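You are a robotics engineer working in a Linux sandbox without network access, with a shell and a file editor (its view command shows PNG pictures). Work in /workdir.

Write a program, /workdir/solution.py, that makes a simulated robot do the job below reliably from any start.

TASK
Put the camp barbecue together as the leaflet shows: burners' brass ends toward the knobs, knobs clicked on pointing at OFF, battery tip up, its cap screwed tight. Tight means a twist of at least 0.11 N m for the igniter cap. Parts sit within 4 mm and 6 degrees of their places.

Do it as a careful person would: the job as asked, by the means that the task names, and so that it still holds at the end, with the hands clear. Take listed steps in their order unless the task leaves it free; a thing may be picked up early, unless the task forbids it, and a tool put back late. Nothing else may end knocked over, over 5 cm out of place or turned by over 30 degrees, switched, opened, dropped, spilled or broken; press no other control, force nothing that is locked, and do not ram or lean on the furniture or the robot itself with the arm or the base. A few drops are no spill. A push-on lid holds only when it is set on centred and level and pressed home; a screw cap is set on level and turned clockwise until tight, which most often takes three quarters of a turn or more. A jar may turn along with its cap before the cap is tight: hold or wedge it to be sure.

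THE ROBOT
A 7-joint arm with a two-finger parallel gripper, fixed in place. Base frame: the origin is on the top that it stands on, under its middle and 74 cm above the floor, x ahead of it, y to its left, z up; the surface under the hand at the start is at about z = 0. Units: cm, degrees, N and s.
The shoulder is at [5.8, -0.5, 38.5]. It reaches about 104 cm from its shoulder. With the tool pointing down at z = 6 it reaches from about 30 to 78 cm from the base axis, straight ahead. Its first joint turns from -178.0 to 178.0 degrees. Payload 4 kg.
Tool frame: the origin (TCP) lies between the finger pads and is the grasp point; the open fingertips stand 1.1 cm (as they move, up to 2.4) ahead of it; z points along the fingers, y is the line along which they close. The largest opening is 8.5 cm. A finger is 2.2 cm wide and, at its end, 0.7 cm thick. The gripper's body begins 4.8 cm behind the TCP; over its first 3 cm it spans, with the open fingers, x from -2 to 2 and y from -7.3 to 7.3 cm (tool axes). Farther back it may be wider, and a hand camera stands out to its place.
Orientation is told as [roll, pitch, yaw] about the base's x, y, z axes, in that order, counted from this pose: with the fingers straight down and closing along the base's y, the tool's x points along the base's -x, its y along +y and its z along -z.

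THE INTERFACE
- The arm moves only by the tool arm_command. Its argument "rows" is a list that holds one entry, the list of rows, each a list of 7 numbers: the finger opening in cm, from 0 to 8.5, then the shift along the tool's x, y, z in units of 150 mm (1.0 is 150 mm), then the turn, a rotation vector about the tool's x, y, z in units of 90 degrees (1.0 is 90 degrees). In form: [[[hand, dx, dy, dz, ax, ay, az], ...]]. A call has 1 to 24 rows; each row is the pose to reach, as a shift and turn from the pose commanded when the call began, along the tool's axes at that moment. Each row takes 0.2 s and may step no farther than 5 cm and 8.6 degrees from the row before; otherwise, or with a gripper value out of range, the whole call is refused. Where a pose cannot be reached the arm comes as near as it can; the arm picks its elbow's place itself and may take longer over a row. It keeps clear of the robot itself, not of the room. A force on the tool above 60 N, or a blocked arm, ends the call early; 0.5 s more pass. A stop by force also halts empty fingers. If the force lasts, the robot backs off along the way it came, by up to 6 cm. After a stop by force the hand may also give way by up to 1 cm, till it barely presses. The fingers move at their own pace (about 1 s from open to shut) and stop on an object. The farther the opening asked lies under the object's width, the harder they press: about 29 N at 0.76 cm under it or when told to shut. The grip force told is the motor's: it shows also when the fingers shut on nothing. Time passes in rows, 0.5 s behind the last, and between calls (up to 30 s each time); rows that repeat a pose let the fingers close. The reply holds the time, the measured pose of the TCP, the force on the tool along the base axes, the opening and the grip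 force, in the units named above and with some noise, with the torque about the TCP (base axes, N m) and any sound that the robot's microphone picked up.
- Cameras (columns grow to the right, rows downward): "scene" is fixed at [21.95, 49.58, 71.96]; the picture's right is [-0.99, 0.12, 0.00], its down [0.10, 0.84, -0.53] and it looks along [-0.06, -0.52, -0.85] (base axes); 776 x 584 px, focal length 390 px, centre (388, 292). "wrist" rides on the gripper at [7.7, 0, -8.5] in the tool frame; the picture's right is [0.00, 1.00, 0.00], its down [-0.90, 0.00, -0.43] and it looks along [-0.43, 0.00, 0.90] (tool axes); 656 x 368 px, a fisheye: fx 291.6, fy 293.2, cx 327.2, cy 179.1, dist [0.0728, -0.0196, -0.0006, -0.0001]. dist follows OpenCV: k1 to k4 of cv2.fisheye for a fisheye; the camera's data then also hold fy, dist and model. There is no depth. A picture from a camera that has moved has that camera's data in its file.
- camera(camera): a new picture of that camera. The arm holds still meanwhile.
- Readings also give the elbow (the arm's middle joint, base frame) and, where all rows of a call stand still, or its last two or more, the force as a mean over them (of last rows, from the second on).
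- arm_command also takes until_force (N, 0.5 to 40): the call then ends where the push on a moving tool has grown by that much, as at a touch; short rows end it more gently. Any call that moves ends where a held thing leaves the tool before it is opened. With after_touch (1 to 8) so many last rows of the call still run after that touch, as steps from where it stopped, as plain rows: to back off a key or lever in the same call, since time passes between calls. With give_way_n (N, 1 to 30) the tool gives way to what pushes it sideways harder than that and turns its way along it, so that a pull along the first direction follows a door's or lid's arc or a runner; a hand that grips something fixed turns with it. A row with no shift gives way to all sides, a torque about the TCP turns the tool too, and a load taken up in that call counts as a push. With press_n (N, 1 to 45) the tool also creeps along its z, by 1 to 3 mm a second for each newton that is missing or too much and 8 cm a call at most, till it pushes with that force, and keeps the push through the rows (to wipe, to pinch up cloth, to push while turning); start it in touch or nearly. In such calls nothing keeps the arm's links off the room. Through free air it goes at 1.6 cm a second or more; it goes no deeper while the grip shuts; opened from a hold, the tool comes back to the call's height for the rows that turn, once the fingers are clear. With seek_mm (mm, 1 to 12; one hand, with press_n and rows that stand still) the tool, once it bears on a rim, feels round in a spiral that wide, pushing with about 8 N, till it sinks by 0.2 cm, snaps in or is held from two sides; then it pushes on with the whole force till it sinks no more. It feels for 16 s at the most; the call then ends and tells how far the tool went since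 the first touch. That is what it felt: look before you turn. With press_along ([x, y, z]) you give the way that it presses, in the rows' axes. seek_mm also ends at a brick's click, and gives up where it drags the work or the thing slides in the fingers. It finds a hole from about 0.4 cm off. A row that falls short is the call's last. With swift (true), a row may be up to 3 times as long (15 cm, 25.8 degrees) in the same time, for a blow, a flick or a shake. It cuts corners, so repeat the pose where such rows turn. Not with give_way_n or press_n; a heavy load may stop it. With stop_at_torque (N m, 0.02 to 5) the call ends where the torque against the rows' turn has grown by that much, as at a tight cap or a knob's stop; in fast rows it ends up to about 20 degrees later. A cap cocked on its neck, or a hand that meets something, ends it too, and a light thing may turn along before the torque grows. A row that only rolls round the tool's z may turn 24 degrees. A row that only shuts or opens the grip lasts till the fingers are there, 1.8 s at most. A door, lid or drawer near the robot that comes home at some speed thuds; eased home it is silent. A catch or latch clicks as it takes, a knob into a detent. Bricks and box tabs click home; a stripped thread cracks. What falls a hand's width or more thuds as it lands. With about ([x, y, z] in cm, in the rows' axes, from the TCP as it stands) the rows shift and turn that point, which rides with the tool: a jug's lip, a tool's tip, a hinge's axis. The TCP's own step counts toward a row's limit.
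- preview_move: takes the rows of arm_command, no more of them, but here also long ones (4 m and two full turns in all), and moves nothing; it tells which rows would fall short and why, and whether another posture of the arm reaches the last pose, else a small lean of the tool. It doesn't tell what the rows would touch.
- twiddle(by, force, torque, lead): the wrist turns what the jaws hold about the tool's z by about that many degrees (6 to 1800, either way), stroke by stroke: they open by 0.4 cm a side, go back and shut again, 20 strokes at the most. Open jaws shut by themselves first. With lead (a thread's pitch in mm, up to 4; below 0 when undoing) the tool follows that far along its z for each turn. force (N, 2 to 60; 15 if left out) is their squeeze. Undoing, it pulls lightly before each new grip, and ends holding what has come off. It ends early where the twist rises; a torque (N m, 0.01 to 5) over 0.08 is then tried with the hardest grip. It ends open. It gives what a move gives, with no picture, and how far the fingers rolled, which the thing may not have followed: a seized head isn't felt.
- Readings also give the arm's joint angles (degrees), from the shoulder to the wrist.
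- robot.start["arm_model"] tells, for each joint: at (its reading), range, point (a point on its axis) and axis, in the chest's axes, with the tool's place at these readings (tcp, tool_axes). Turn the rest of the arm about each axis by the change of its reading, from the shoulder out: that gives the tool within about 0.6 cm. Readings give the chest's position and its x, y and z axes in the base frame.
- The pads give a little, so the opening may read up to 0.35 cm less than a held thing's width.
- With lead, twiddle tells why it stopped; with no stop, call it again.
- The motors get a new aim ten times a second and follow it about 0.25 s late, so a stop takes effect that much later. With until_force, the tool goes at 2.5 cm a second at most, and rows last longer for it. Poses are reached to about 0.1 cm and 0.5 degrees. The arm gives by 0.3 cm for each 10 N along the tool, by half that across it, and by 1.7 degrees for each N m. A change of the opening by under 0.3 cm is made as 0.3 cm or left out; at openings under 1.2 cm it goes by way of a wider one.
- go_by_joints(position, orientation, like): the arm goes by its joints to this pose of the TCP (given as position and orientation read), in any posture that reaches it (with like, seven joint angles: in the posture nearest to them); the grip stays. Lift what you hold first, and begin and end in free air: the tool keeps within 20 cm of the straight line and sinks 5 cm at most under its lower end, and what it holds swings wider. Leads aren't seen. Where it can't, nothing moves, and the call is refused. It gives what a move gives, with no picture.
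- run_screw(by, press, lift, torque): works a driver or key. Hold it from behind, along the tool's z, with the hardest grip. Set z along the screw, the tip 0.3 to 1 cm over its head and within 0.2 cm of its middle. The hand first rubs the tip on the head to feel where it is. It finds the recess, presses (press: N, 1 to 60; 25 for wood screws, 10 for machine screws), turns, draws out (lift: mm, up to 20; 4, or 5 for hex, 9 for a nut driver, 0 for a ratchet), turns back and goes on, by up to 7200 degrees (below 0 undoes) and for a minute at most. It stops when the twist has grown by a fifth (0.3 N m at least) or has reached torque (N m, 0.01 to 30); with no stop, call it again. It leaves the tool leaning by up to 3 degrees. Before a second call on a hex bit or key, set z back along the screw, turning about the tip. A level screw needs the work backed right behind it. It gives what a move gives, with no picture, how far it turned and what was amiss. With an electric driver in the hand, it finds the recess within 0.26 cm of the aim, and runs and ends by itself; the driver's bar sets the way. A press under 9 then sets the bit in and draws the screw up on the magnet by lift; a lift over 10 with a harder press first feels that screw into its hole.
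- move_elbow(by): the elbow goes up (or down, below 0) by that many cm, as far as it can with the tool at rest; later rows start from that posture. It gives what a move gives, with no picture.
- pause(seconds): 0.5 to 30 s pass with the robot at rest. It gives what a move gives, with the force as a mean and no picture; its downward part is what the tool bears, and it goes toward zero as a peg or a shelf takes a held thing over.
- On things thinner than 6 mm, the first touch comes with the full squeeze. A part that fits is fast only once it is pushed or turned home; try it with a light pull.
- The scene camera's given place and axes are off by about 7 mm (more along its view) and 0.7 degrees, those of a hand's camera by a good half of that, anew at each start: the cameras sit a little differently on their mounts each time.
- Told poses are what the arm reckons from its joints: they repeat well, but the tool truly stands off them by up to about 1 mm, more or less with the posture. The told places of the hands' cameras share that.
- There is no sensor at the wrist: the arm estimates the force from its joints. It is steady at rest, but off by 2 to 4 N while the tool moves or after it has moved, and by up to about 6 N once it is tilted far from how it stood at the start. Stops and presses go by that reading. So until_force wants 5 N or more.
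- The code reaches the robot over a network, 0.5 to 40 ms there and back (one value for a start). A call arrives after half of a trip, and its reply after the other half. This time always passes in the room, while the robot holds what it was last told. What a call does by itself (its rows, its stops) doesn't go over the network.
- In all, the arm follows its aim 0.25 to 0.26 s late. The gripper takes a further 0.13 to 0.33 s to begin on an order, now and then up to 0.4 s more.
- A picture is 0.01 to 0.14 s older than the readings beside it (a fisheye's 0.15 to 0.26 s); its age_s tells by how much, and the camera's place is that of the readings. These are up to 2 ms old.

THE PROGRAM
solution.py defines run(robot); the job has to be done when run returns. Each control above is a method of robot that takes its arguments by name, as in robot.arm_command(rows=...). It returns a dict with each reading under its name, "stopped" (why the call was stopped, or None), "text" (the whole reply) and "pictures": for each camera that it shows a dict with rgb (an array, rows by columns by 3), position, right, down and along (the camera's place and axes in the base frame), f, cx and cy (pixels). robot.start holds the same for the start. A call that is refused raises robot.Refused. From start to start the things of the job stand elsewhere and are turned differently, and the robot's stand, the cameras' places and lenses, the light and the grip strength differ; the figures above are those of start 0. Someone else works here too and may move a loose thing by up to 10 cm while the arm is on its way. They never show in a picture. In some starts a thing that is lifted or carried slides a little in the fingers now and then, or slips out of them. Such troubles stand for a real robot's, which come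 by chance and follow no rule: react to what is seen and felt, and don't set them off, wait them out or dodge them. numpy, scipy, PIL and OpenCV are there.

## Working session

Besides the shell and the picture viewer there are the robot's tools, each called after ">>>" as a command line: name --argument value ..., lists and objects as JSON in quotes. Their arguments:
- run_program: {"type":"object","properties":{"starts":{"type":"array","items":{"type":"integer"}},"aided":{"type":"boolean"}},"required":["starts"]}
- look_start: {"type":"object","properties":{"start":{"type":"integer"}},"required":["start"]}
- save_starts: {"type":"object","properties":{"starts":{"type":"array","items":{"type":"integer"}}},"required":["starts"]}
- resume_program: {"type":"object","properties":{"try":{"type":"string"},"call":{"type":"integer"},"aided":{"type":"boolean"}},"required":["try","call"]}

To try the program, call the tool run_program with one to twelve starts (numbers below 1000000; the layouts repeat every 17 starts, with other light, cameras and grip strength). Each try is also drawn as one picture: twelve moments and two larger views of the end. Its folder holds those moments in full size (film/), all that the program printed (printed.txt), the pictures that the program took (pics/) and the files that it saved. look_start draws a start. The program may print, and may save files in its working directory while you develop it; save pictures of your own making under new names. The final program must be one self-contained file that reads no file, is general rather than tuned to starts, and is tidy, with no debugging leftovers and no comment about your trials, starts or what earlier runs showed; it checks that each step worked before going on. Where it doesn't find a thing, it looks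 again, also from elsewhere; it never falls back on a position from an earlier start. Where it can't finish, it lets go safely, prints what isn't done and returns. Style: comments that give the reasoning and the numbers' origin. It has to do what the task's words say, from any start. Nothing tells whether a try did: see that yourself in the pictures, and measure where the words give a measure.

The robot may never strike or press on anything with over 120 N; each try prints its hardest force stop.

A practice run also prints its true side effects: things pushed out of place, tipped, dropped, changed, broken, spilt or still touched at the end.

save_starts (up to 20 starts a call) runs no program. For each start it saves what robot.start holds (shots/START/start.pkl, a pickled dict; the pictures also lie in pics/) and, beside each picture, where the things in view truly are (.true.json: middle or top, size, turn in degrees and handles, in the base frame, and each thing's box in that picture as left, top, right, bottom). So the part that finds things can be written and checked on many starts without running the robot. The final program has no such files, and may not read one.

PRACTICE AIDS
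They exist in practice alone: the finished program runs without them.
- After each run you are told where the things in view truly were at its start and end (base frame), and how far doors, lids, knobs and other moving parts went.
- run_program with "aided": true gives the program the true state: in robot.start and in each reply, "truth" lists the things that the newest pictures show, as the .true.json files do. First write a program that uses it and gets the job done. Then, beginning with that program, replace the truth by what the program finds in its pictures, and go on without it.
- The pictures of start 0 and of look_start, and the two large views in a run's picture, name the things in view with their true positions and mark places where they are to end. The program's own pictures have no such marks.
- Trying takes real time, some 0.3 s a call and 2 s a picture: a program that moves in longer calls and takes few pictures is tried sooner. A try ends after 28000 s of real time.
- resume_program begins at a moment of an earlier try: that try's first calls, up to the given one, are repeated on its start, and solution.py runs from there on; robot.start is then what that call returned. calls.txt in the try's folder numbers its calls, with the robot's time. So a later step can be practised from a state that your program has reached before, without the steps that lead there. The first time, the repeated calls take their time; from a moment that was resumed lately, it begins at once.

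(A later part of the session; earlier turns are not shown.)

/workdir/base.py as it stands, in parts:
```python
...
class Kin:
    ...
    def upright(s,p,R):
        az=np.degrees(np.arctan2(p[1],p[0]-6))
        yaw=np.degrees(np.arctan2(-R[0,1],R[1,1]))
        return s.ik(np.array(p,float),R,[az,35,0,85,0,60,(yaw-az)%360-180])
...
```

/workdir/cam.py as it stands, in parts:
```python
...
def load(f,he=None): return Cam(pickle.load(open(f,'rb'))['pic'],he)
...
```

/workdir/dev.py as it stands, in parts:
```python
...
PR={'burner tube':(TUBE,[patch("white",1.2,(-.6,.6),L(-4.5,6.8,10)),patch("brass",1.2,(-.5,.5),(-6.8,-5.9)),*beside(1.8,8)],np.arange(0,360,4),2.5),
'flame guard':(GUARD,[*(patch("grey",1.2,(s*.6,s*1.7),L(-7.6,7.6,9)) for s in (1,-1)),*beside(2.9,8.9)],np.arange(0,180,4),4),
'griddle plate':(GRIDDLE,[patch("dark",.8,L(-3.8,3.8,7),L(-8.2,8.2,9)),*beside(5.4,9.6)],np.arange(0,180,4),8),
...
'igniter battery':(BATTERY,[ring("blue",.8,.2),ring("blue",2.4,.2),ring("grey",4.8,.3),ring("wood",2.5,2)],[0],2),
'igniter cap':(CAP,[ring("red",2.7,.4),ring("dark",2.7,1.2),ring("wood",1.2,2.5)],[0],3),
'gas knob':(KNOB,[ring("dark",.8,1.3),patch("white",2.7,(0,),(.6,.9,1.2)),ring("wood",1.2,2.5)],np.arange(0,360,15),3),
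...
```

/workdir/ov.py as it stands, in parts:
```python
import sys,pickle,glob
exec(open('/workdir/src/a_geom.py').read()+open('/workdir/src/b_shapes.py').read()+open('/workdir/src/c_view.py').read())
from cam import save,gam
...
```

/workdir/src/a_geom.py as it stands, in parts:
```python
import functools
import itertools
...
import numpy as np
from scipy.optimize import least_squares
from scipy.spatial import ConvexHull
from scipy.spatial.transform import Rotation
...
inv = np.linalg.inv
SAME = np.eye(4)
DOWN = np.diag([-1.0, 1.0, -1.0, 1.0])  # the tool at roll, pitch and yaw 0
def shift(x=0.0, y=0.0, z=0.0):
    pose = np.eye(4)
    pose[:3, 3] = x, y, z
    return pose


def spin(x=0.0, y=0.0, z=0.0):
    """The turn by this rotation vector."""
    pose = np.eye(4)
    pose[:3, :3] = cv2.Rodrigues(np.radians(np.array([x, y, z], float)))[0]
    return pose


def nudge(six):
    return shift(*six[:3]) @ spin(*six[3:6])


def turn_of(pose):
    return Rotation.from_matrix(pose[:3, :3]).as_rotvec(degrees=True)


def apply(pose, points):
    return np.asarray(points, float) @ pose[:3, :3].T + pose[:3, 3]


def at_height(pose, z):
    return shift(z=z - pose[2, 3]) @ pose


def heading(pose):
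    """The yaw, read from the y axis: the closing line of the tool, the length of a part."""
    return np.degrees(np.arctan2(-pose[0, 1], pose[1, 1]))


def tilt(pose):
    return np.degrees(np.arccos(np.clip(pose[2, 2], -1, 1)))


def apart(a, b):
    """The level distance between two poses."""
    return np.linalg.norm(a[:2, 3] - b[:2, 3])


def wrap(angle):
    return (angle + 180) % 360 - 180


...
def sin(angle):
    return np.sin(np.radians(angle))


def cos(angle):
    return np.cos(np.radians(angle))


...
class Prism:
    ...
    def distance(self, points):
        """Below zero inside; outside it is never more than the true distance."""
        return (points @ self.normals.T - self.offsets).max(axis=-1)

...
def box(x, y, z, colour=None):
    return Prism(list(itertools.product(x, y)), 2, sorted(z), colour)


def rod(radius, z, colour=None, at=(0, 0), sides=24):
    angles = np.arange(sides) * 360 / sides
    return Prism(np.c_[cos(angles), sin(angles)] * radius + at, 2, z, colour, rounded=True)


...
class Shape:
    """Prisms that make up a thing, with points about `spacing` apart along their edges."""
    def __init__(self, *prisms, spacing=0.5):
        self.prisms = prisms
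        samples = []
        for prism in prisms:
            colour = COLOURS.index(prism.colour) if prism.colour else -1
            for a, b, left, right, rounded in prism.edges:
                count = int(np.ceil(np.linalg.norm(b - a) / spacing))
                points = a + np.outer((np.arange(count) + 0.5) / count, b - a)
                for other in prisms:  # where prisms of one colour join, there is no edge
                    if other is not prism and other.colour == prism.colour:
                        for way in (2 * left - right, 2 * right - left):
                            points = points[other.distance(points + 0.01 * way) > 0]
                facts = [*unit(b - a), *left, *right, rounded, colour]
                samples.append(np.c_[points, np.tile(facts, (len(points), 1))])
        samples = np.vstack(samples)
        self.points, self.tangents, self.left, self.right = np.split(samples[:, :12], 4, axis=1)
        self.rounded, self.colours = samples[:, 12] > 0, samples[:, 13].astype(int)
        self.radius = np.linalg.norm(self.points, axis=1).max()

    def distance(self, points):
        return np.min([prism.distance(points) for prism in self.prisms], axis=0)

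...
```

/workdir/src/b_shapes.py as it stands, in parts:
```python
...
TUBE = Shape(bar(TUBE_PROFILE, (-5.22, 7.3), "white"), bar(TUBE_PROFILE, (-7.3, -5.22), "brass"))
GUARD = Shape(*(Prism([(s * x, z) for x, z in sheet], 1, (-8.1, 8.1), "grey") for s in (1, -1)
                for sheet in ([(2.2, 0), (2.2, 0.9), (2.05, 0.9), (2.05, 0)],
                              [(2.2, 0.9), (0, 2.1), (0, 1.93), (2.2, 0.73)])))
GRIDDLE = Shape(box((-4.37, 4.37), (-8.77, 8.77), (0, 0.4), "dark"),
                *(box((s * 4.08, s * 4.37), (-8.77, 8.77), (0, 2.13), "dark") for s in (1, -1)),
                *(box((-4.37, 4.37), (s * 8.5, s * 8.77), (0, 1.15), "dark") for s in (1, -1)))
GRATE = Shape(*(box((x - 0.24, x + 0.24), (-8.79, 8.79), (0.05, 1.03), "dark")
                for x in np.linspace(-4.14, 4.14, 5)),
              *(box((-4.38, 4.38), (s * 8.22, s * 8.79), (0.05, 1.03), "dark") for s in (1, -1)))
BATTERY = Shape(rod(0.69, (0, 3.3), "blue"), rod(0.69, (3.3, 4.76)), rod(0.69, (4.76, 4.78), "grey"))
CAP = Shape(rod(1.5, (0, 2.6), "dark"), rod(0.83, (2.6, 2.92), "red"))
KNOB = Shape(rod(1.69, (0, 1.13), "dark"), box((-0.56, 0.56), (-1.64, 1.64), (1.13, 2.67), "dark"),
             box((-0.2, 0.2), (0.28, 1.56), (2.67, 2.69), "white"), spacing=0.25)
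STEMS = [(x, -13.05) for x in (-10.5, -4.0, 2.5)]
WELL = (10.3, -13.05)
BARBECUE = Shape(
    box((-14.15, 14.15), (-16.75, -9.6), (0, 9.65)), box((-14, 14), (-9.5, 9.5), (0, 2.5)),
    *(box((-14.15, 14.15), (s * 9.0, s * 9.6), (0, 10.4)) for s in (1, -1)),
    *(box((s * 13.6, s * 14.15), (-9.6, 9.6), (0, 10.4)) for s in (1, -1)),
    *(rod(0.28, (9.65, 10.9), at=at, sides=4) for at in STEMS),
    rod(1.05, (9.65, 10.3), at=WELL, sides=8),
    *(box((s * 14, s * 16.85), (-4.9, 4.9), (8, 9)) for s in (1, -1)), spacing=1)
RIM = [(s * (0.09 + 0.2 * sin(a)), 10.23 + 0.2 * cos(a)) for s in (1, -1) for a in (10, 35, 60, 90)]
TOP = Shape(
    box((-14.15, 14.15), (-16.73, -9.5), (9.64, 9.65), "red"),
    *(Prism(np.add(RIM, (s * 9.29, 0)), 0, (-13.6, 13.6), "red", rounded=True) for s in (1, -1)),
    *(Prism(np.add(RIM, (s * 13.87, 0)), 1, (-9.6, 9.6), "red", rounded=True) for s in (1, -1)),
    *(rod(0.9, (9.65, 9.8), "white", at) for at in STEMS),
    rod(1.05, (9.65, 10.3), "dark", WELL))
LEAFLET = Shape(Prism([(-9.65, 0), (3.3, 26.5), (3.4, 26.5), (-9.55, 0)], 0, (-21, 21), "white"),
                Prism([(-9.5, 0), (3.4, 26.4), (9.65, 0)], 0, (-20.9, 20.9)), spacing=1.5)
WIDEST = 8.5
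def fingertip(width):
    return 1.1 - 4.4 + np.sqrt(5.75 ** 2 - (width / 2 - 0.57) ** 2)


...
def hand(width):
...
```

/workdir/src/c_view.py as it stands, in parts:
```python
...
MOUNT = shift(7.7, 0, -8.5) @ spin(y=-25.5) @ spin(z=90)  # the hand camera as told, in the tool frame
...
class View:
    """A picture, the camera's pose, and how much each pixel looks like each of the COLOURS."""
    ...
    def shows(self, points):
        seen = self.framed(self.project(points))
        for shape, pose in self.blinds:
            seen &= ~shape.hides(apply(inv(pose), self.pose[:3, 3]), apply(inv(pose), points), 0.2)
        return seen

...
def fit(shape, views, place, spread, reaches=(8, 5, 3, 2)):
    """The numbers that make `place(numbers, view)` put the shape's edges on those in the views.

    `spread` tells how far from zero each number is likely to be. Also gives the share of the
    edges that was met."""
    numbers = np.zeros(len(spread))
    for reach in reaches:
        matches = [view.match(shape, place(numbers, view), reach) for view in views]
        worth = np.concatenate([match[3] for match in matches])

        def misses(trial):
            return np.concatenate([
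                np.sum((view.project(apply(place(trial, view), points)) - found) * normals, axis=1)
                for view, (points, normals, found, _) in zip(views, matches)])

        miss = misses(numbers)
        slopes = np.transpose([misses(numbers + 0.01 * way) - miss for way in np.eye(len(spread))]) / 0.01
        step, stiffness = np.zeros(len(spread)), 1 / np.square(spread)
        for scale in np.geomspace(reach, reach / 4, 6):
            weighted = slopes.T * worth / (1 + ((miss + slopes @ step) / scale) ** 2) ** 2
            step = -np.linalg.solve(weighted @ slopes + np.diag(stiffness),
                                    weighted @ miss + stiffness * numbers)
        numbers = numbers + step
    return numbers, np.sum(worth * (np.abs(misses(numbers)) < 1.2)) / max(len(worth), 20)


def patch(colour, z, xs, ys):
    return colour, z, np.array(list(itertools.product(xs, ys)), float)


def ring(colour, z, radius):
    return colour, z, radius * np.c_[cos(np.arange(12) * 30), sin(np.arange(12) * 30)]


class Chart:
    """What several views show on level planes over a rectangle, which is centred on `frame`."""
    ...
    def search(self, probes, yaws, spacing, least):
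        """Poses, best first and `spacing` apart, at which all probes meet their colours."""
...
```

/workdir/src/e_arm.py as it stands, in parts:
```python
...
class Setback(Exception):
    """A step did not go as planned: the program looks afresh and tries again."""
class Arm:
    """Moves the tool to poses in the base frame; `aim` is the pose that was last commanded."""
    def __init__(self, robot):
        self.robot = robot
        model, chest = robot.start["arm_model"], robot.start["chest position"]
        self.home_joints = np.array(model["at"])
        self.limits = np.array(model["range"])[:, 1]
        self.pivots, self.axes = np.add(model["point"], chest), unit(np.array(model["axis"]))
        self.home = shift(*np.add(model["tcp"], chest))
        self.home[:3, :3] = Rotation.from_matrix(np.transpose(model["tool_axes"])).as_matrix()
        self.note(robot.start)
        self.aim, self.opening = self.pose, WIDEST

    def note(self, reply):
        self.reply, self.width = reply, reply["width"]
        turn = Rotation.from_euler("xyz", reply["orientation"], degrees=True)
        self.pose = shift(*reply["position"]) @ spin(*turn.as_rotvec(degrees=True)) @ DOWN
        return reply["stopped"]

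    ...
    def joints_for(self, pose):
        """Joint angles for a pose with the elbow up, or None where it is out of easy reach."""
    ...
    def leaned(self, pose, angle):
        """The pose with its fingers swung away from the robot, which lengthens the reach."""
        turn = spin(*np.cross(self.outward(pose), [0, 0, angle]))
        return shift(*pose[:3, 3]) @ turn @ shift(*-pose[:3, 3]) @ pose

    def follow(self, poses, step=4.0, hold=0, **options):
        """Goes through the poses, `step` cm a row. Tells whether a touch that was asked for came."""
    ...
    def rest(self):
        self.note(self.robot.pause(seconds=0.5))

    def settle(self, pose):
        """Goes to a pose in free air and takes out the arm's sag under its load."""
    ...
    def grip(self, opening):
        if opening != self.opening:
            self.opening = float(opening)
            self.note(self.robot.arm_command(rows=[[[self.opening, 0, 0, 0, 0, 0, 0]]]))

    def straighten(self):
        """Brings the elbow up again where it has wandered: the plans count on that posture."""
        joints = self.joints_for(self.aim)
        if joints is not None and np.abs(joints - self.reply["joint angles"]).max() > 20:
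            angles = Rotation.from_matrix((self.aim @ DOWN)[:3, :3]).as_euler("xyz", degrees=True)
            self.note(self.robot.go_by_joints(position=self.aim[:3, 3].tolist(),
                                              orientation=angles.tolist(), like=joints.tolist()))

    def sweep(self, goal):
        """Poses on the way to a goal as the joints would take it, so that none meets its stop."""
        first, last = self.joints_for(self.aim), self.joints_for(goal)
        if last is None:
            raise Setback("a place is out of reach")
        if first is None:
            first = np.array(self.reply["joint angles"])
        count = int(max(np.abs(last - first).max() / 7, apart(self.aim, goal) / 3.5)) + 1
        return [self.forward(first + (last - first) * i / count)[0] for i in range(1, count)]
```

```bash
cd /workdir; python - <<'E'
s=open('/workdir/src/b_shapes.py').read()
i=s.index('WIDEST')
s=s[:i]+'''# The robot's own stand, in the base frame: foot, plate, first link and camera pole.
STAND = Shape(rod(12.5, (0, 4), sides=16), box((-10, 11.5), (-14, 21), (7.3, 10)),
              rod(5, (10, 45), at=(6, 0), sides=8), rod(4.5, (10, 70), at=(-6, 16), sides=8), spacing=1.5)
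# Behind the hand, in the tool frame: the camera with its bracket, and the wrist.
WRIST = Shape(box((0, 10), (-2.5, 2.5), (-12, -7.5)), box((0, 9), (-4.5, 4.5), (-16.5, -12)),
              box((-5.5, 0), (-2.5, 2.5), (-11.5, -7.5)), rod(4.8, (-36, -14), sides=8), spacing=1.5)
'''+s[i:]
s=s.replace('''    *(box((s * 14, s * 16.85)''','''    box((14, 16.3), (-13.8, -12.3), (4, 6.5)),
    *(box((s * 14, s * 16.85)''')
open('/workdir/src/b_shapes.py','w').write(s)
s=open('/workdir/src/c_view.py').read()
s=s.replace("weighted = slopes.T * worth /","weighted = slopes.T * 0.2 * worth /")
open('/workdir/src/c_view.py','w').write(s)
s=open('/workdir/src/e_arm.py').read()
i=s.index('    def straighten'); j=s.index('    def sweep')
s=s[:i]+'''    def raise_elbow(self):
        """Turning the wrist makes the elbow wander sideways; the plans count on it being up."""
        if abs(self.reply["joint angles"][2]) > 30:
            self.note(self.robot.move_elbow(by=30))

'''+s[j:]
s=s.replace('''        self.reply, self.width = reply, reply["width"]
''','''        self.reply, self.width = reply, reply["width"]
        self.sounds += str(reply.get("heard", ""))
''').replace('''        self.note(robot.start)
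''','''        self.sounds = ""
        self.note(robot.start)
''')
open('/workdir/src/e_arm.py','w').write(s)
E
cat > src/d_kinds.py <<'E'
# ----------------------------------------------------------------------------------------------
# The parts: how each is recognised, how it may be held, and where it belongs.
# ----------------------------------------------------------------------------------------------

Grasp = collections.namedtuple("Grasp", "cost pose width opening release")
Thing = collections.namedtuple("Thing", "shape pose")
ROUND = range(0, 360, 30)


def grasps(tip, width, opening, release, yaws=(90, -90), pitches=(0,), spots=((0, 0),), cost=0.0):
    """Tool poses in a part's frame. `tip` is the height of the fingers' lowest corner; a pitch
    turns the tool about the closing line, which leaves the part as it lies."""
    return [Grasp(cost + abs(pitch) / 100 + abs(y) / 20 + (yaw < 0) / 100,
                  shift(x, y, tip + cos(pitch) + 1.1 * abs(sin(pitch))) @ spin(z=yaw) @ spin(y=pitch)
                  @ DOWN @ shift(z=1 - fingertip(width)), width, opening, release)
            for yaw in yaws for pitch in pitches for x, y in spots]


def wood_round(x, y):
    return [patch("wood", 0.8, [s * x], np.linspace(1 - y, y - 1, 8)) for s in (1, -1)] + [
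        patch("wood", 0.8, np.linspace(1.3 - x, x - 1.3, 4), (-y, y))]


@dataclasses.dataclass(eq=False)
class Kind:
    name: str
    shape: Shape
    probes: list
    least: float  # the lowest score of the probes that is believed
    grasps: list
    turns: tuple = (0,)  # the yaws that leave it looking the same
    drop: float = 0.0  # how far over its seat the fingers may be stopped; the walls then guide it


BURNERS = Kind(
    "burner", TUBE,
    [patch("white", 1.2, (-0.6, 0.6), np.linspace(-4.5, 6.8, 10)),
     patch("brass", 1.2, (-0.5, 0.5), (-6.8, -5.9)), *wood_round(1.8, 8)], 0.78,
    grasps(0.25, 2.2, 3.5, 3.0, pitches=(0, 15, -15, 30, -30), spots=[(0, 0), (0, 2), (0, -2)]))
GUARDS = Kind(
    "flame guard", GUARD,
    [*(patch("grey", 1.2, (s * 0.6, s * 1.7), np.linspace(-7.6, 7.6, 9)) for s in (1, -1)),
     *wood_round(2.9, 8.9)], 0.84,
    grasps(0.15, 4.4, 5.6, 5.2, pitches=(0, 15, -15, 30, -30), spots=[(0, 0), (0, 2), (0, -2)]),
    turns=(0, 180))
GRIDDLES = Kind(
    "griddle", GRIDDLE,
    [patch("dark", 0.8, np.linspace(-3.8, 3.8, 7), np.linspace(-8.2, 8.2, 9)), *wood_round(5.4, 9.6)], 0.85,
    grasps(0.45, 0.3, 1.9, 1.0, pitches=(0, 8, -8, 16, -16), spots=[(4.22, 0), (-4.22, 0)]),
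    turns=(0, 180), drop=1.1)
GRATES = Kind(
    "grate", GRATE,
    [patch("dark", 0.8, np.linspace(-4.14, 4.14, 5), np.linspace(-8.4, 8.4, 9)),
     patch("wood", 0.5, np.linspace(-3.1, 3.1, 4), np.linspace(-7, 7, 8)), *wood_round(5.2, 9.6)], 0.78,
    grasps(0.12, 4.64, 5.3, 5.3, pitches=(0, 8, -8, 16, -16)), turns=(0, 180))
BATTERIES = Kind(
    "battery", BATTERY,
    [ring("blue", 0.8, 0.2), ring("blue", 2.4, 0.2), ring("grey", 4.8, 0.3), ring("wood", 2.5, 2)], 0.55,
    grasps(2.7, 1.36, 3.0, 2.4, yaws=ROUND, pitches=(0, 15, 30, 45, 55)), turns=ROUND, drop=1.1)
CAPS = Kind(
    "igniter cap", CAP, [ring("red", 2.7, 0.4), ring("dark", 2.7, 1.2), ring("wood", 1.2, 2.5)], 0.55,
    grasps(0.9, 2.96, 4.4, 4.4, yaws=ROUND), turns=ROUND)
KNOBS = Kind(
    "knob", KNOB,
    [ring("dark", 0.8, 1.3), patch("white", 2.7, [0], (0.6, 0.9, 1.2)), ring("wood", 1.2, 2.5)], 0.75,
    grasps(1.25, 1.2, 2.6, 2.2, pitches=(0, 12, -12))
    + grasps(0.2, 3.38, 4.6, 4.2, yaws=ROUND, pitches=(0, 12), cost=0.4))

# The leaflet's steps, with each part's seat in the barbecue's frame.
STEPS = ([(BURNERS, shift(x, 0, 4.4)) for x in (-9, 0, 9)]
         + [(GUARDS, shift(x, 0, 6.6)) for x in (-9, 0, 9)]
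         + [(GRIDDLES, shift(-9.05, 0, 9.2)), (GRATES, shift(0, 0, 9.2)), (GRATES, shift(9.05, 0, 9.2))]
         + [(BATTERIES, shift(*WELL, 6.8)), (CAPS, shift(*WELL, 10.3))]
         + [(KNOBS, shift(*at, 9.8)) for at in STEMS])

BARBECUE_PROBES = [
    patch("red", 9.7, np.linspace(-12.5, 12.5, 11), (-15.5, -13, -10.7)),
    patch("dark", 9.7, np.linspace(-8, 8, 5), np.linspace(-5, 5, 4)),
    ("red", 10.4, np.array([(x, y) for x in (-13.8, 13.8) for y in np.linspace(-9, 9, 7)]
                           + [(x, 9.3) for x in np.linspace(-12, 12, 9)]))]
LEAFLET_PROBES = [
    patch("white", 0.7, np.linspace(-20, 20, 21), [-9.3]), patch("wood", 0, np.linspace(-20, 20, 21), [-10.4]),
    patch("white", 9, (-20.3, 20.3), [-5.2]), patch("white", 17, (-20.3, 20.3), [-1.3])]


def gap(a, b):
    """The distance between two things, counted up to 3 cm."""
    least = 3.0
    for one, other in ((a, b), (b, a)):
        points = apply(inv(other.pose) @ one.pose, one.shape.points)
        low, high = other.shape.bounds
        points = points[np.all((points > low - least) & (points < high + least), axis=1)]
        if len(points):
            least = min(least, other.shape.distance(points).min())
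    return least


E
python - <<'E'
s=open('/workdir/src/a_geom.py').read()
s=s.replace("import functools","import collections\nimport dataclasses\nimport functools").replace("from scipy.optimize import least_squares\n","")
s=s.replace("        self.radius = np.linalg.norm(self.points, axis=1).max()\n","        self.bounds = self.points.min(axis=0), self.points.max(axis=0)\n        self.radius = np.linalg.norm(self.points[:, :2], axis=1).max()\n")
open('/workdir/src/a_geom.py','w').write(s)
E
cat > src/f_job.py <<'E'
# ----------------------------------------------------------------------------------------------
# The job.
# ----------------------------------------------------------------------------------------------

@dataclasses.dataclass(eq=False)
class Part:
    kind: Kind
    pose: np.ndarray


class Job:
    def __init__(self, robot):
        self.robot, self.arm = robot, Arm(robot)
        self.mount = MOUNT
        self.barbecue = None  # its pose
        self.fixed = [Thing(STAND, SAME)]
        self.loose = []  # parts on the table
        self.fitted = []  # parts in their seats, with poses in the barbecue's frame
        self.held = None  # the part in the hand, with its pose in the tool frame
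        self.vacated = []  # poses that parts were taken from

    # Keeping clear.

    def obstacles(self, but=None):
        things = self.fixed + [Thing(part.kind.shape, part.pose) for part in self.loose if part is not but]
        if self.barbecue is not None:
            things += [Thing(BARBECUE, self.barbecue)]
            things += [Thing(part.kind.shape, self.barbecue @ part.pose) for part in self.fitted]
        return things

    def room(self, tool, width, held=None, but=None):
        """How near the hand, and what it holds, comes to anything else."""
        moving = [Thing(hand(round(width, 1)), tool), Thing(WRIST, tool)]
        if held:
            moving.append(Thing(held.kind.shape, tool @ held.pose))
        return min(gap(one, other) for other in self.obstacles(but) for one in moving
                   if apart(tool, other.pose) < other.shape.radius + 35)

    def travel(self, goal, lowest=0.0):
        """Up, across and down again, no higher than it takes to pass everything by 1.5 cm."""
        arm = self.arm
        way = [arm.aim, *arm.sweep(goal), goal]
        slope = np.linspace(arm.aim[2, 3], goal[2, 3], len(way))
        for height in np.arange(max(lowest, slope.min()), 40, 1.5):
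            path = [at_height(pose, max(height, z)) for pose, z in zip(way, slope)]
            if all(self.room(pose, arm.width, self.held) > 1.5 for pose in path):
                arm.follow(path + [goal])
                return
        raise Setback("there is no free way")

    # Looking.

    def look(self, *blinds):
        """A picture of the hand camera, taken once the arm has come to rest."""
        arm = self.arm
        arm.rest()
        picture = self.robot.camera(camera="wrist")["pictures"]["wrist"]
        return View(picture, arm.pose @ self.mount, [Thing(hand(round(arm.width, 1)), arm.pose), *blinds])

    def look_from(self, x, y, z, yaw, lowest=0.0):
        """Looks down from a place in the barbecue's frame, leaning the tool where reach asks it."""
        pose = self.barbecue @ shift(x, y, z) @ spin(z=yaw) @ DOWN
        for lean in (0, 10, -10, 20, -20, 30, 40):
            tool = self.arm.leaned(pose, lean)
            if self.arm.joints_for(tool) is not None and self.room(tool, WIDEST) > 2:
                self.travel(tool, lowest)
                self.arm.raise_elbow()
                return [self.look()]
        return []

    def spot_barbecue(self):
        """Finds the barbecue to a few centimetres, which is enough to aim the hand camera."""
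        picture = self.robot.camera(camera="scene")["pictures"]["scene"]
        pose = np.eye(4)
        pose[:3] = np.transpose([picture[key] for key in ("right", "down", "along", "position")])
        views = [View(picture, pose)]
        for bearing in (0, 40, -40, None):
            chart = Chart(views, shift(45, 0), (55, 70), 1.0)
            for pose, _ in chart.search(BARBECUE_PROBES, np.arange(0, 360, 6), 15, 0.55):
                return pose
            if bearing is not None:
                self.travel(spin(z=bearing) @ shift(45, 0, 36) @ spin(z=180) @ DOWN, OVERHEAD)
                views = [self.look()]
        raise Setback("the barbecue is not to be seen")

    def measure_barbecue(self):
        """Views from four sides give both the barbecue's pose and how the camera sits on the hand."""
        self.barbecue, views = self.spot_barbecue(), []
        for place in ((0, -3, 30, -90), (-4, -4, 30, 0), (5, -4, 24, 180), (0, -8, 20, 90)):
            views += self.look_from(*place, lowest=0 if views else OVERHEAD)
            found = Chart(views, self.barbecue, (26, 26), 0.5).search(
                BARBECUE_PROBES, np.arange(-16, 17, 2), 15, 0.5)
            if not found:
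                raise Setback("the barbecue is not where the first picture showed it")
            self.barbecue = found[0][0]

        def place(numbers, view):
            return view.pose @ inv(view.pose @ nudge(numbers[3:])) @ slid(self.barbecue, numbers)

        numbers, share = fit(TOP, views, place, [2, 2, 3, 1, 1, 1, 2, 2, 2], (16, 12, 8, 5, 3, 2, 2))
        if share < 0.25:
            raise Setback("the barbecue's edges cannot be made out")
        self.barbecue, self.mount = slid(self.barbecue, numbers), self.mount @ nudge(numbers[3:])

    def recognise(self, kind, chart):
        """The parts of this kind on a chart, each with its score, measured in the nearest views."""
        span = 360 / len(kind.turns)
        yaws = [0] if kind.turns is ROUND else np.arange(0, span, 30 / kind.shape.radius)
        for pose, score in chart.search(kind.probes, yaws, 2.5, kind.least):
            points = apply(pose, kind.shape.points[::5])
            views = sorted(chart.views, key=lambda view: apart(view.pose, pose) - 100 * view.shows(points).mean())
            numbers, share = fit(kind.shape, views[:2], lambda numbers, _: slid(pose, numbers),
                                 [0.5, 0.5, 0.01 if kind.turns is ROUND else 8], (6, 4, 3, 2))
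            if share > 0.25:
                yield score + share / 4, Part(kind, slid(pose, numbers))

    def survey(self, offset=0):
        """Looks along the table and notes all that lies on it."""
        self.arm.grip(WIDEST)
        views = []
        for x, y in ((26, -2), (52, -20), (26, -20), (0, -20), (-24, -20), (-42, -20)):
            views += self.look_from(x + offset, y + offset, 30, 90)
        for view in views:
            view.blinds.append(Thing(BARBECUE, self.barbecue))
        chart = Chart(views, self.barbecue @ shift(3, -6), (80, 38), 0.33)
        for pose, _ in chart.search(LEAFLET_PROBES, np.arange(-40, 41, 2), 50, 0.68)[:1]:
            self.fixed[1:] = [Thing(LEAFLET, pose)]
        self.loose = []
        missing = collections.Counter(kind for kind, _ in STEPS[len(self.fitted):])
        found = [find for kind in missing for find in self.recognise(kind, chart)]
        for _, part in sorted(found, key=lambda find: -find[0]):
            # Of two finds that overlap, the weaker one is a misreading of the stronger.
            core = apply(part.pose, 0.8 * part.kind.shape.points)
            if missing[part.kind] and all(
                    other.shape.distance(apply(inv(other.pose), core)).min() > 0 for other in self.obstacles()):
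                missing[part.kind] -= 1
                self.loose.append(part)

    def inspect(self, part, tool):
        """Measures a part from above the pose that it will be taken in."""
        self.arm.grip(WIDEST)
        for back in (12, 16, 20, 9):
            for vantage in (tool @ shift(z=-back), shift(z=back) @ tool @ shift(z=-BACK)):
                if self.arm.joints_for(vantage) is not None and self.room(vantage, WIDEST) > 1.6:
                    self.travel(vantage)
                    self.arm.raise_elbow()
                    size = part.kind.shape.radius + 3
                    chart = Chart([self.look()], part.pose, (size, size), 0.2)
                    for _, seen in self.recognise(part.kind, chart):
                        if apart(seen.pose, part.pose) < 1.5:
                            part.pose = seen.pose
                            return
                    raise Setback(f"the {part.kind.name} is no longer where it lay")
        raise Setback(f"the {part.kind.name} cannot be looked at")

    def measure_held(self, view):
        """The pads centre a part and square it up; between them it can shift and pitch."""
        tool, held = self.arm.pose, self.held
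        # A small part is half hidden by the fingers: there the picture only tells how far it sank.
        spread = [0.5, 0.05, 0.5, 1, 3, 0.5] if held.kind.shape.radius > 5 else [0.03, 0.01, 0.3, 0.01, 0.5, 0.01]
        numbers, share = fit(held.kind.shape, [view], lambda numbers, _: tool @ nudge(numbers) @ held.pose,
                             spread, (14, 8, 5, 3, 2))
        held.pose = nudge(numbers) @ held.pose
        return share

    def track_barbecue(self, view):
        """Seen in one picture with the held part, the arm's own error drops out."""
        view.blinds.append(Thing(self.held.kind.shape, self.arm.pose @ self.held.pose))
        numbers, share = fit(TOP, [view], lambda numbers, _: slid(self.barbecue, numbers),
                             [0.1, 0.1, 0.1], (8, 5, 3, 2))
        if share < 0.1:
            raise Setback("the barbecue has moved")
        return slid(self.barbecue, numbers)

    # Planning.

    def placing(self, part, grasp, seat):
        """The pose, in the barbecue's frame, in which to lower a part so that the hand has room.

        Beside a wall the part is rolled a little away from it and settles when it is let go."""
        def awkwardness(turn):
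            if part.kind.turns is ROUND:  # the camera to the front, where it sees most
                return abs(wrap(heading(spin(z=turn) @ grasp.pose) - 90))
            return abs(wrap(heading(self.barbecue) + turn - heading(part.pose)))

        for roll, turn in itertools.product((0, 3, 6, 9, 12), sorted(part.kind.turns, key=awkwardness)):
            place = seat @ spin(y=-np.sign(seat[0, 3]) * roll) @ spin(z=turn)
            tool = shift(z=part.kind.drop) @ self.barbecue @ place @ grasp.pose
            if (all(self.room(shift(z=z) @ tool, grasp.release) > 0.2 for z in (0, 2, 4))
                    and self.arm.joints_for(tool) is not None):
                return place
        return None

    def plan(self, parts, seat):
        """Which part to take, how to hold it and how to set it down: roomy first, then upright."""
        best, plan = -np.inf, None
        for part in parts:
            for grasp in sorted(part.kind.grasps, key=lambda grasp: grasp.cost):
                if ROOMY - grasp.cost <= best:
                    break
                tool = part.pose @ grasp.pose
                lifted = [shift(z=z) @ tool @ shift(z=-BACK) for z in (0, 4, 8)]
                if any(self.arm.joints_for(pose) is None for pose in (tool, lifted[-1])):
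                    continue
                held = Part(part.kind, inv(grasp.pose))
                room = min(ROOMY, self.room(tool, grasp.opening, but=part),
                           *(self.room(pose, grasp.opening, held, but=part) for pose in lifted))
                if room > 0.1 and room - grasp.cost > best:
                    place = self.placing(part, grasp, seat)
                    if place is not None:
                        best, plan = room - grasp.cost, (part, grasp, place)
        return plan

    # Handling.

    def drag(self, part):
        """Pulls a part that is too far off for a grasp to a place that another was taken from."""
        arm = self.arm
        outward = arm.outward(part.pose)
        start = shift(*part.pose[:3, 3] - 2.5 * outward) @ spin(z=np.degrees(np.arctan2(-outward[1], -outward[0])))
        near = [pose for pose in self.vacated if apart(pose, part.pose) < 45]
        if not near:
            raise Setback(f"the {part.kind.name} cannot be taken where it lies")
        goal = min(near, key=lambda pose: apart(pose, SAME))

        def fingers_at(spot, z):
            """The nearly shut fingers' lower edge at a spot, leaning no more than reach asks."""
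            for lean in range(10, 56, 5):
                tool = at_height(spot, z) @ spin(y=lean) @ DOWN @ shift(1.1, 0, -fingertip(1.3))
                if arm.joints_for(shift(*outward) @ tool) is not None:
                    return tool
            raise Setback(f"the {part.kind.name} is out of reach")

        self.inspect(part, fingers_at(start, 3))
        arm.grip(1.3)
        self.travel(fingers_at(start, 4))
        if arm.follow([fingers_at(start, 0.35)], step=0.25, until_force=6):
            arm.rest()
        # 0.4 cm past the touch the arm's give makes about 12 N; the fingers stay off the table.
        z = max(apply(arm.pose, (-1.1, 0, fingertip(1.3)))[2] - 0.4, 0.35)
        pull = (goal[:3, 3] - start[:3, 3]) * [1, 1, 0]
        path = [fingers_at(shift(*pull * share) @ start, z) for share in np.linspace(0, 1, 16)]
        path = list(itertools.takewhile(lambda tool: self.room(tool, 1.3, but=part) > 1.5, path))
        arm.follow(path, step=1)
        arm.follow([arm.aim @ shift(z=-BACK)], step=1)

    def holds(self, grasp):
        return abs(self.arm.width - grasp.width) < 0.17 + 0.05 * grasp.width

    def take(self, part, grasp):
        arm, tool = self.arm, part.pose @ grasp.pose
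        arm.grip(grasp.opening)
        self.loose.remove(part)
        over = tool @ shift(z=-BACK)
        if self.room(over, grasp.opening) > 1.5 or apart(arm.aim, over) > 3:
            self.travel(over)
        arm.settle(over)
        if self.descend(tool, 0) > 0.3:
            raise Setback(f"the fingers met something on their way to the {part.kind.name}")
        arm.grip(0)
        if not self.holds(grasp):
            raise Setback(f"the fingers did not close on the {part.kind.name}")
        self.held = Part(part.kind, inv(grasp.pose))
        self.vacated.append(part.pose)
        arm.follow([over], step=1)
        self.measure_held(self.look())

    def descend(self, tool, beyond, slack=0.3):
        """Feels its way to a pose, or `beyond` cm under it. Tells how far above it the tool stopped."""
        arm = self.arm
        for _ in range(3):  # the force reading is rough, so an early stop is tried again
            near = arm.aim[2, 3] < tool[2, 3] + 2
            if near or not arm.follow([shift(z=1.5) @ tool if beyond else tool], step=0.5, until_force=7):
                arm.follow([shift(z=-beyond) @ tool], step=0.2, until_force=6)
            if arm.pose[2, 3] < tool[2, 3] + slack:
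                break
        return arm.pose[2, 3] - tool[2, 3]

    def press(self, force, **options):
        arm = self.arm
        arm.follow([arm.aim], hold=5, press_n=force, press_along=(-arm.aim[2, :3]).tolist(), **options)

    def lower(self, grasp, place):
        """Brings the held part to its seat, where the fingers still hold it."""
        arm, held = self.arm, self.held
        self.travel(at_height(self.barbecue @ place, 13) @ inv(held.pose))
        arm.raise_elbow()
        view = self.look()
        if not self.holds(grasp):
            raise Setback(f"the {held.kind.name} slipped out")
        self.measure_held(view)
        seat = self.track_barbecue(view) @ place
        tool, slack = seat @ inv(held.pose), 0.6 + held.kind.drop
        arm.settle(at_height(seat, 11.5) @ inv(held.pose))
        if self.descend(tool, 0.8, slack) > slack:
            self.press(10, seek_mm=4)
            if self.descend(at_height(arm.aim, tool[2, 3]), 0.8, slack) > slack:
                raise Setback(f"the {held.kind.name} does not go into its seat")

    def click_on(self):
        """The knob's spring takes at 15 to 20 N."""
        for force in (22, 30):
            if "snap" not in self.arm.sounds:
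                self.press(force)
        if "snap" not in self.arm.sounds:
            raise Setback("the knob did not click")

    def screw_tight(self):
        """The thread has a 2 mm lead and about three turns; 0.2 N m is well over what is asked."""
        arm = self.arm
        self.held = None
        for _ in range(4):
            stopped = arm.note(self.robot.twiddle(by=540, force=20, torque=0.2, lead=2))
            arm.aim, arm.opening = arm.pose, arm.width
            if stopped and "rose to the torque" in stopped:
                return
        raise Setback("the cap does not come tight")

    def let_go(self, opening):
        arm = self.arm
        arm.grip(opening)
        self.held = None
        arm.follow([arm.aim @ shift(z=-BACK)], step=1)

    def check_seat(self, kind, seat):
        arm = self.arm
        arm.follow([at_height(arm.aim, 21)])
        arm.grip(WIDEST)
        pose = self.barbecue @ seat
        return fit(kind.shape, [self.look(Thing(BARBECUE, self.barbecue))], lambda numbers, _: pose @ nudge(numbers),
                   [0.5, 0.5, 0.3, 2, 2, 3], (8, 5, 3, 2))

    def install(self, kind, seat):
        parts = sorted((part for part in self.loose if part.kind is kind),
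                       key=lambda part: apart(part.pose, self.barbecue))
        if not parts:
            raise Setback(f"no {kind.name} is to be seen")
        plan = self.plan(parts, seat)
        if plan:
            part, grasp, _ = plan
            self.inspect(part, part.pose @ grasp.pose)
            plan = self.plan([part], seat)
        if not plan:
            self.drag(parts[0])
            self.survey()
            return
        part, grasp, place = plan
        self.take(part, grasp)
        self.arm.sounds = ""
        self.lower(grasp, place)
        if kind is KNOBS:
            self.click_on()
        if kind is CAPS:
            self.screw_tight()
        self.let_go(grasp.release)
        self.check_seat(kind, seat)
        self.fitted.append(Part(kind, seat))

    def withdraw(self):
        """Puts a held part back where it came from and takes the hand up, clear of everything."""
        arm = self.arm
        if self.held and arm.width > 0.12:
            arm.follow([shift(z=BACK) @ arm.aim], step=1)
            tool = self.vacated.pop() @ inv(self.held.pose)
            self.travel(tool @ shift(z=-BACK))
            self.descend(tool, 0.5)
        self.let_go(min(max(arm.width + 0.8, 1.3), WIDEST))
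        arm.follow([at_height(arm.aim, max(arm.aim[2, 3], 22))])


OVERHEAD = 31  # a height at which the fingers pass over the leaflet, the tallest thing on the table
BACK = 3.5  # the tool comes and goes this far along its own axis
ROOMY = 0.8  # more room than this makes a grasp no safer


def slid(pose, numbers):
    return pose @ shift(*numbers[:2]) @ spin(z=numbers[2])


def run(robot):
    job = Job(robot)
    setbacks, astray = 0, True
    while len(job.fitted) < len(STEPS) and setbacks < 8:
        try:
            if astray:
                if setbacks:
                    job.withdraw()
                job.measure_barbecue()
                job.survey()
                astray = False
            job.install(*STEPS[len(job.fitted)])
        except (Setback, robot.Refused) as setback:
            print(f"Trying again: {setback}")
            setbacks, astray = setbacks + 1, True
    job.withdraw()
    if len(job.fitted) < len(STEPS):
        print("Not done: " + ", ".join(kind.name for kind, _ in STEPS[len(job.fitted):]))
E
cat > src/z_debug.py <<'E'


# ---- debugging appendix ----
import pickle, time, traceback, sys
np.set_printoptions(precision=2, suppress=True, linewidth=200)
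LOG = open('log.txt', 'w')
def log(*a): print(*a, file=LOG, flush=True)
def xyz(P): return np.r_[P[:3, 3], turn_of(P)]
class Spy:
    def __init__(s, r): s.r = r; s.start = r.start; s.Refused = r.Refused; s.n = 0; s.last = None; s.truth = None
    def __getattr__(s, k):
        f = getattr(s.r, k)
        def g(**kw):
            o = f(**kw); s.n += 1; s.last = o
            if k == 'camera': s.truth = o.get('truth')
            if k in ('twiddle',) or o.get('heard') or (o.get('stopped') and 'push' not in o['stopped'][:40]) or 'press_n' in kw:
                log('      ', s.n, k, {a: b for a, b in kw.items() if a not in ('rows', 'press_along')}, o.get('position'), o.get('width'), o.get('heard', ''), (o.get('stopped') or '')[:150], o.get('fingers rolled', ''))
            return o
        return g
_look, _fit = Job.look, fit
def fit(shape, views, place, spread, *a):
    n, q = _fit(shape, views, place, spread, *a)
    who = sys._getframe(1).f_code.co_name
    if who != 'recognise' or len(views) == 1: log('     fit', who, n, round(float(q), 2))
    return n, q
def look(s, *b):
    v = _look(s, *b); tag = sys._getframe(1).f_code.co_name
    if tag == 'look_from': tag = sys._getframe(2).f_code.co_name
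    s.k = getattr(s, 'k', 0) + 1
    p = dict(v.picture); p['rgb'] = cv2.imencode('.jpg', p['rgb'][:, :, ::-1], [cv2.IMWRITE_JPEG_QUALITY, 97, cv2.IMWRITE_JPEG_SAMPLING_FACTOR, cv2.IMWRITE_JPEG_SAMPLING_FACTOR_444])[1]
    pickle.dump(dict(pic=p, T=s.arm.pose, w=s.arm.width, truth=s.robot.truth, M=s.mount, B=s.barbecue, held=s.held and (s.held.kind.name, s.held.pose), step=len(s.fitted)), open(f'v{s.k:03d}_{tag}.pkl', 'wb'))
    if s.robot.truth and s.held or tag == 'check_seat' and s.robot.truth:
        t = min((t for t in s.robot.truth if 'barb' not in t['name']), key=lambda t: np.linalg.norm(t['centre'] - (s.arm.pose @ s.held.pose)[:3, 3] if s.held else t['centre'] - (s.barbecue @ STEPS[len(s.fitted)][1])[:3, 3] - [0, 0, 1]))
        P = shift(*t['centre'][:2], t['foot_top_z'][0]) @ spin(z=t['yaw'])
        log('     truth', f'v{s.k}', t['name'], (s.arm.pose[:3, :3].T @ (P[:3, 3] - (s.arm.pose @ s.held.pose)[:3, 3])) if s.held else xyz(inv(s.barbecue @ STEPS[len(s.fitted)][1]) @ P)[[0, 1, 2, 5]], 'tilt', t['tilt'])
    return v
Job.look = look
def traced(name, after=None):
    f = getattr(Job, name)
    def g(s, *a, **k):
        t0 = time.process_time()
        try: r = f(s, *a, **k)
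        except Setback as e:
            if not hasattr(e, 'told'): e.told = 1; log('!! SETBACK', name, s.robot.n, e, s.arm.pose[:3, 3], s.arm.width)
            raise
        if after: log(f'  {name} #{s.robot.n} t{s.arm.reply["t"]:.0f} cpu{time.process_time() - t0:.1f}', *after(s, a, r))
        return r
    setattr(Job, name, g)
def rel(s, P): return xyz(inv(s.barbecue) @ P)[[0, 1, 5]].round(1)
def gr(g): return f'w{g.width} at{g.pose[:2, 3].round(1)} yaw{heading(g.pose):.0f} tilt{180 - tilt(g.pose):.0f}'
traced('measure_barbecue', lambda s, a, r: (xyz(s.barbecue), xyz(inv(MOUNT) @ s.mount)))
traced('survey', lambda s, a, r: [f'{p.kind.name[:5]}{rel(s, p.pose)}' for p in s.loose] + [rel(s, t.pose) for t in s.fixed[1:]])
traced('plan', lambda s, a, r: [r and (r[0].kind.name, rel(s, r[0].pose), gr(r[1]), xyz(r[2]).round(1))])
traced('descend', lambda s, a, r: [round(r, 2), s.arm.reply['wrist_force']])
traced('take', lambda s, a, r: [s.arm.width, s.arm.reply['grip_force']])
traced('drag', lambda s, a, r: [s.arm.pose[:3, 3]])
traced('withdraw', lambda s, a, r: [])
traced('install', lambda s, a, r: ['=====', len(s.fitted)])
_run = run
def run(robot): _run(Spy(robot))
E
cat > mk.sh <<'E'
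cd /workdir; cat src/a_geom.py src/b_shapes.py src/c_view.py src/d_kinds.py src/e_arm.py src/f_job.py > final.py
if [ "$1" = final ]; then cp final.py solution.py; else cat final.py src/z_debug.py > solution.py; fi
python -c "import final" 
E
sh mk.sh
cat > t.py <<'E'
from final import *
import pickle,glob,json,time
np.set_printoptions(precision=2,suppress=True,linewidth=170)
K={'burner tube':BURNERS,'flame guard':GUARDS,'griddle plate':GRIDDLES,'grill grate':GRATES,'igniter battery':BATTERIES,'igniter cap':CAPS,'gas knob':KNOBS}
class R: pass
for i in range(17):
    r=R(); r.start=pickle.load(open(f'shots/{i}/start.pkl','rb')); j=Job(r)
    T=list({(t['name'],tuple(t['centre'])):t for f in glob.glob(f'shots/{i}/pics/*.true.json') for t in json.load(open(f))['things']}.values())
    tp=lambda t:shift(*t['centre'][:2])@spin(z=t['yaw'])
    for t in T:
        if t['name']=='camp barbecue': j.barbecue=tp(t)@shift(0,3.55)
        if t['name']=='leaflet': j.fixed.append(Thing(LEAFLET,tp(t)))
        if t['name'] in K: j.loose.append(Part(K[t['name']],tp(t)))
    o=[];t0=time.time()
    for kind,seat in STEPS:
        ps=sorted((p for p in j.loose if p.kind is kind),key=lambda p:apart(p.pose,j.barbecue)); pl=j.plan(ps,seat)
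        if pl:
            p,g,place=pl; room=j.room(p.pose@g.pose,g.opening,but=p); j.loose.remove(p)
            o.append(f'{kind.name[:3]}'+(f'p{180-tilt(g.pose):.0f}' if tilt(g.pose)<179 else '')+(f'r{tilt(place):.0f}' if tilt(place)>1 else '')+('B' if g.width==3.38 else '')+(f'({room:.1f})' if room<.8 else ''))
        else:
            o.append(kind.name[:3].upper()+'-'*len(ps)); 
            if ps: j.loose.remove(ps[0])
        j.fitted.append(Part(kind,seat))
    print(i,*o,round(time.time()-t0))
E
python t.py
```

```text
0 burr6 bur(0.7) burr6 fla fla fla gri grap8 GRA- BAT- ign kno kno kno 1
1 burr6 bur(0.8) burr6 fla fla fla grip8(0.7) GRA-- GRA- bat(0.8) ign kno kno kno(0.8) 1
2 burp15r9(0.8) BUR-- burr6 fla fla fla gri GRA-- GRA- BAT- ign kno kno knop12 2
3 burr6 bur burp15r9(0.2) fla fla fla gri GRA-- GRA- batp30 ign kno kno kno 1
4 burr6 bur burr6 fla fla fla gri grap8 GRA- bat ign kno knop12 knop12B 2
5 burr6 bur burr6 fla fla flar9 gri gra GRA- BAT- ign kno kno kno 1
6 burr6 bur burr6 fla fla fla gri grap8 GRA- batp15(0.8) ign kno kno knoB(0.4) 2
7 burr6 bur burr6 fla fla(0.7) fla gri GRA-- GRA- batp30 ign kno kno(0.7) knop12 1
8 burr6 bur burp15r9(0.6) fla fla fla gri grap16 GRA- batp15 ign kno kno knop12 1
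9 burr6 bur(0.7) burr6 fla fla fla gri GRA-- GRA- batp15 ign kno kno knop12B 1
10 burr6 bur burr12 fla fla flar12 gri(0.7) gra GRA- batp30 ign kno kno kno 1Traceback (most recent call last):
  File "/workdir/t.py", line 16, in <module>
    ps=sorted((p for p in j.loose if p.kind is kind),key=lambda p:apart(p.pose,j.barbecue)); pl=j.plan(ps,seat)
                                                                                                ~~~~~~^^^^^^^^^
  File "/workdir/final.py", line 832, in plan
    room = min(ROOMY, self.room(tool, grasp.opening, but=part),
                      ~~~~~~~~~^^^^^^^^^^^^^^^^^^^^^^^^^^^^^^^
  File "/workdir/final.py", line 662, in room
    return min(gap(one, other) for other in self.obstacles(but) for one in moving
               if apart(tool, other.pose) < other.shape.radius + 35)
ValueError: min() iterable argument is empty
```

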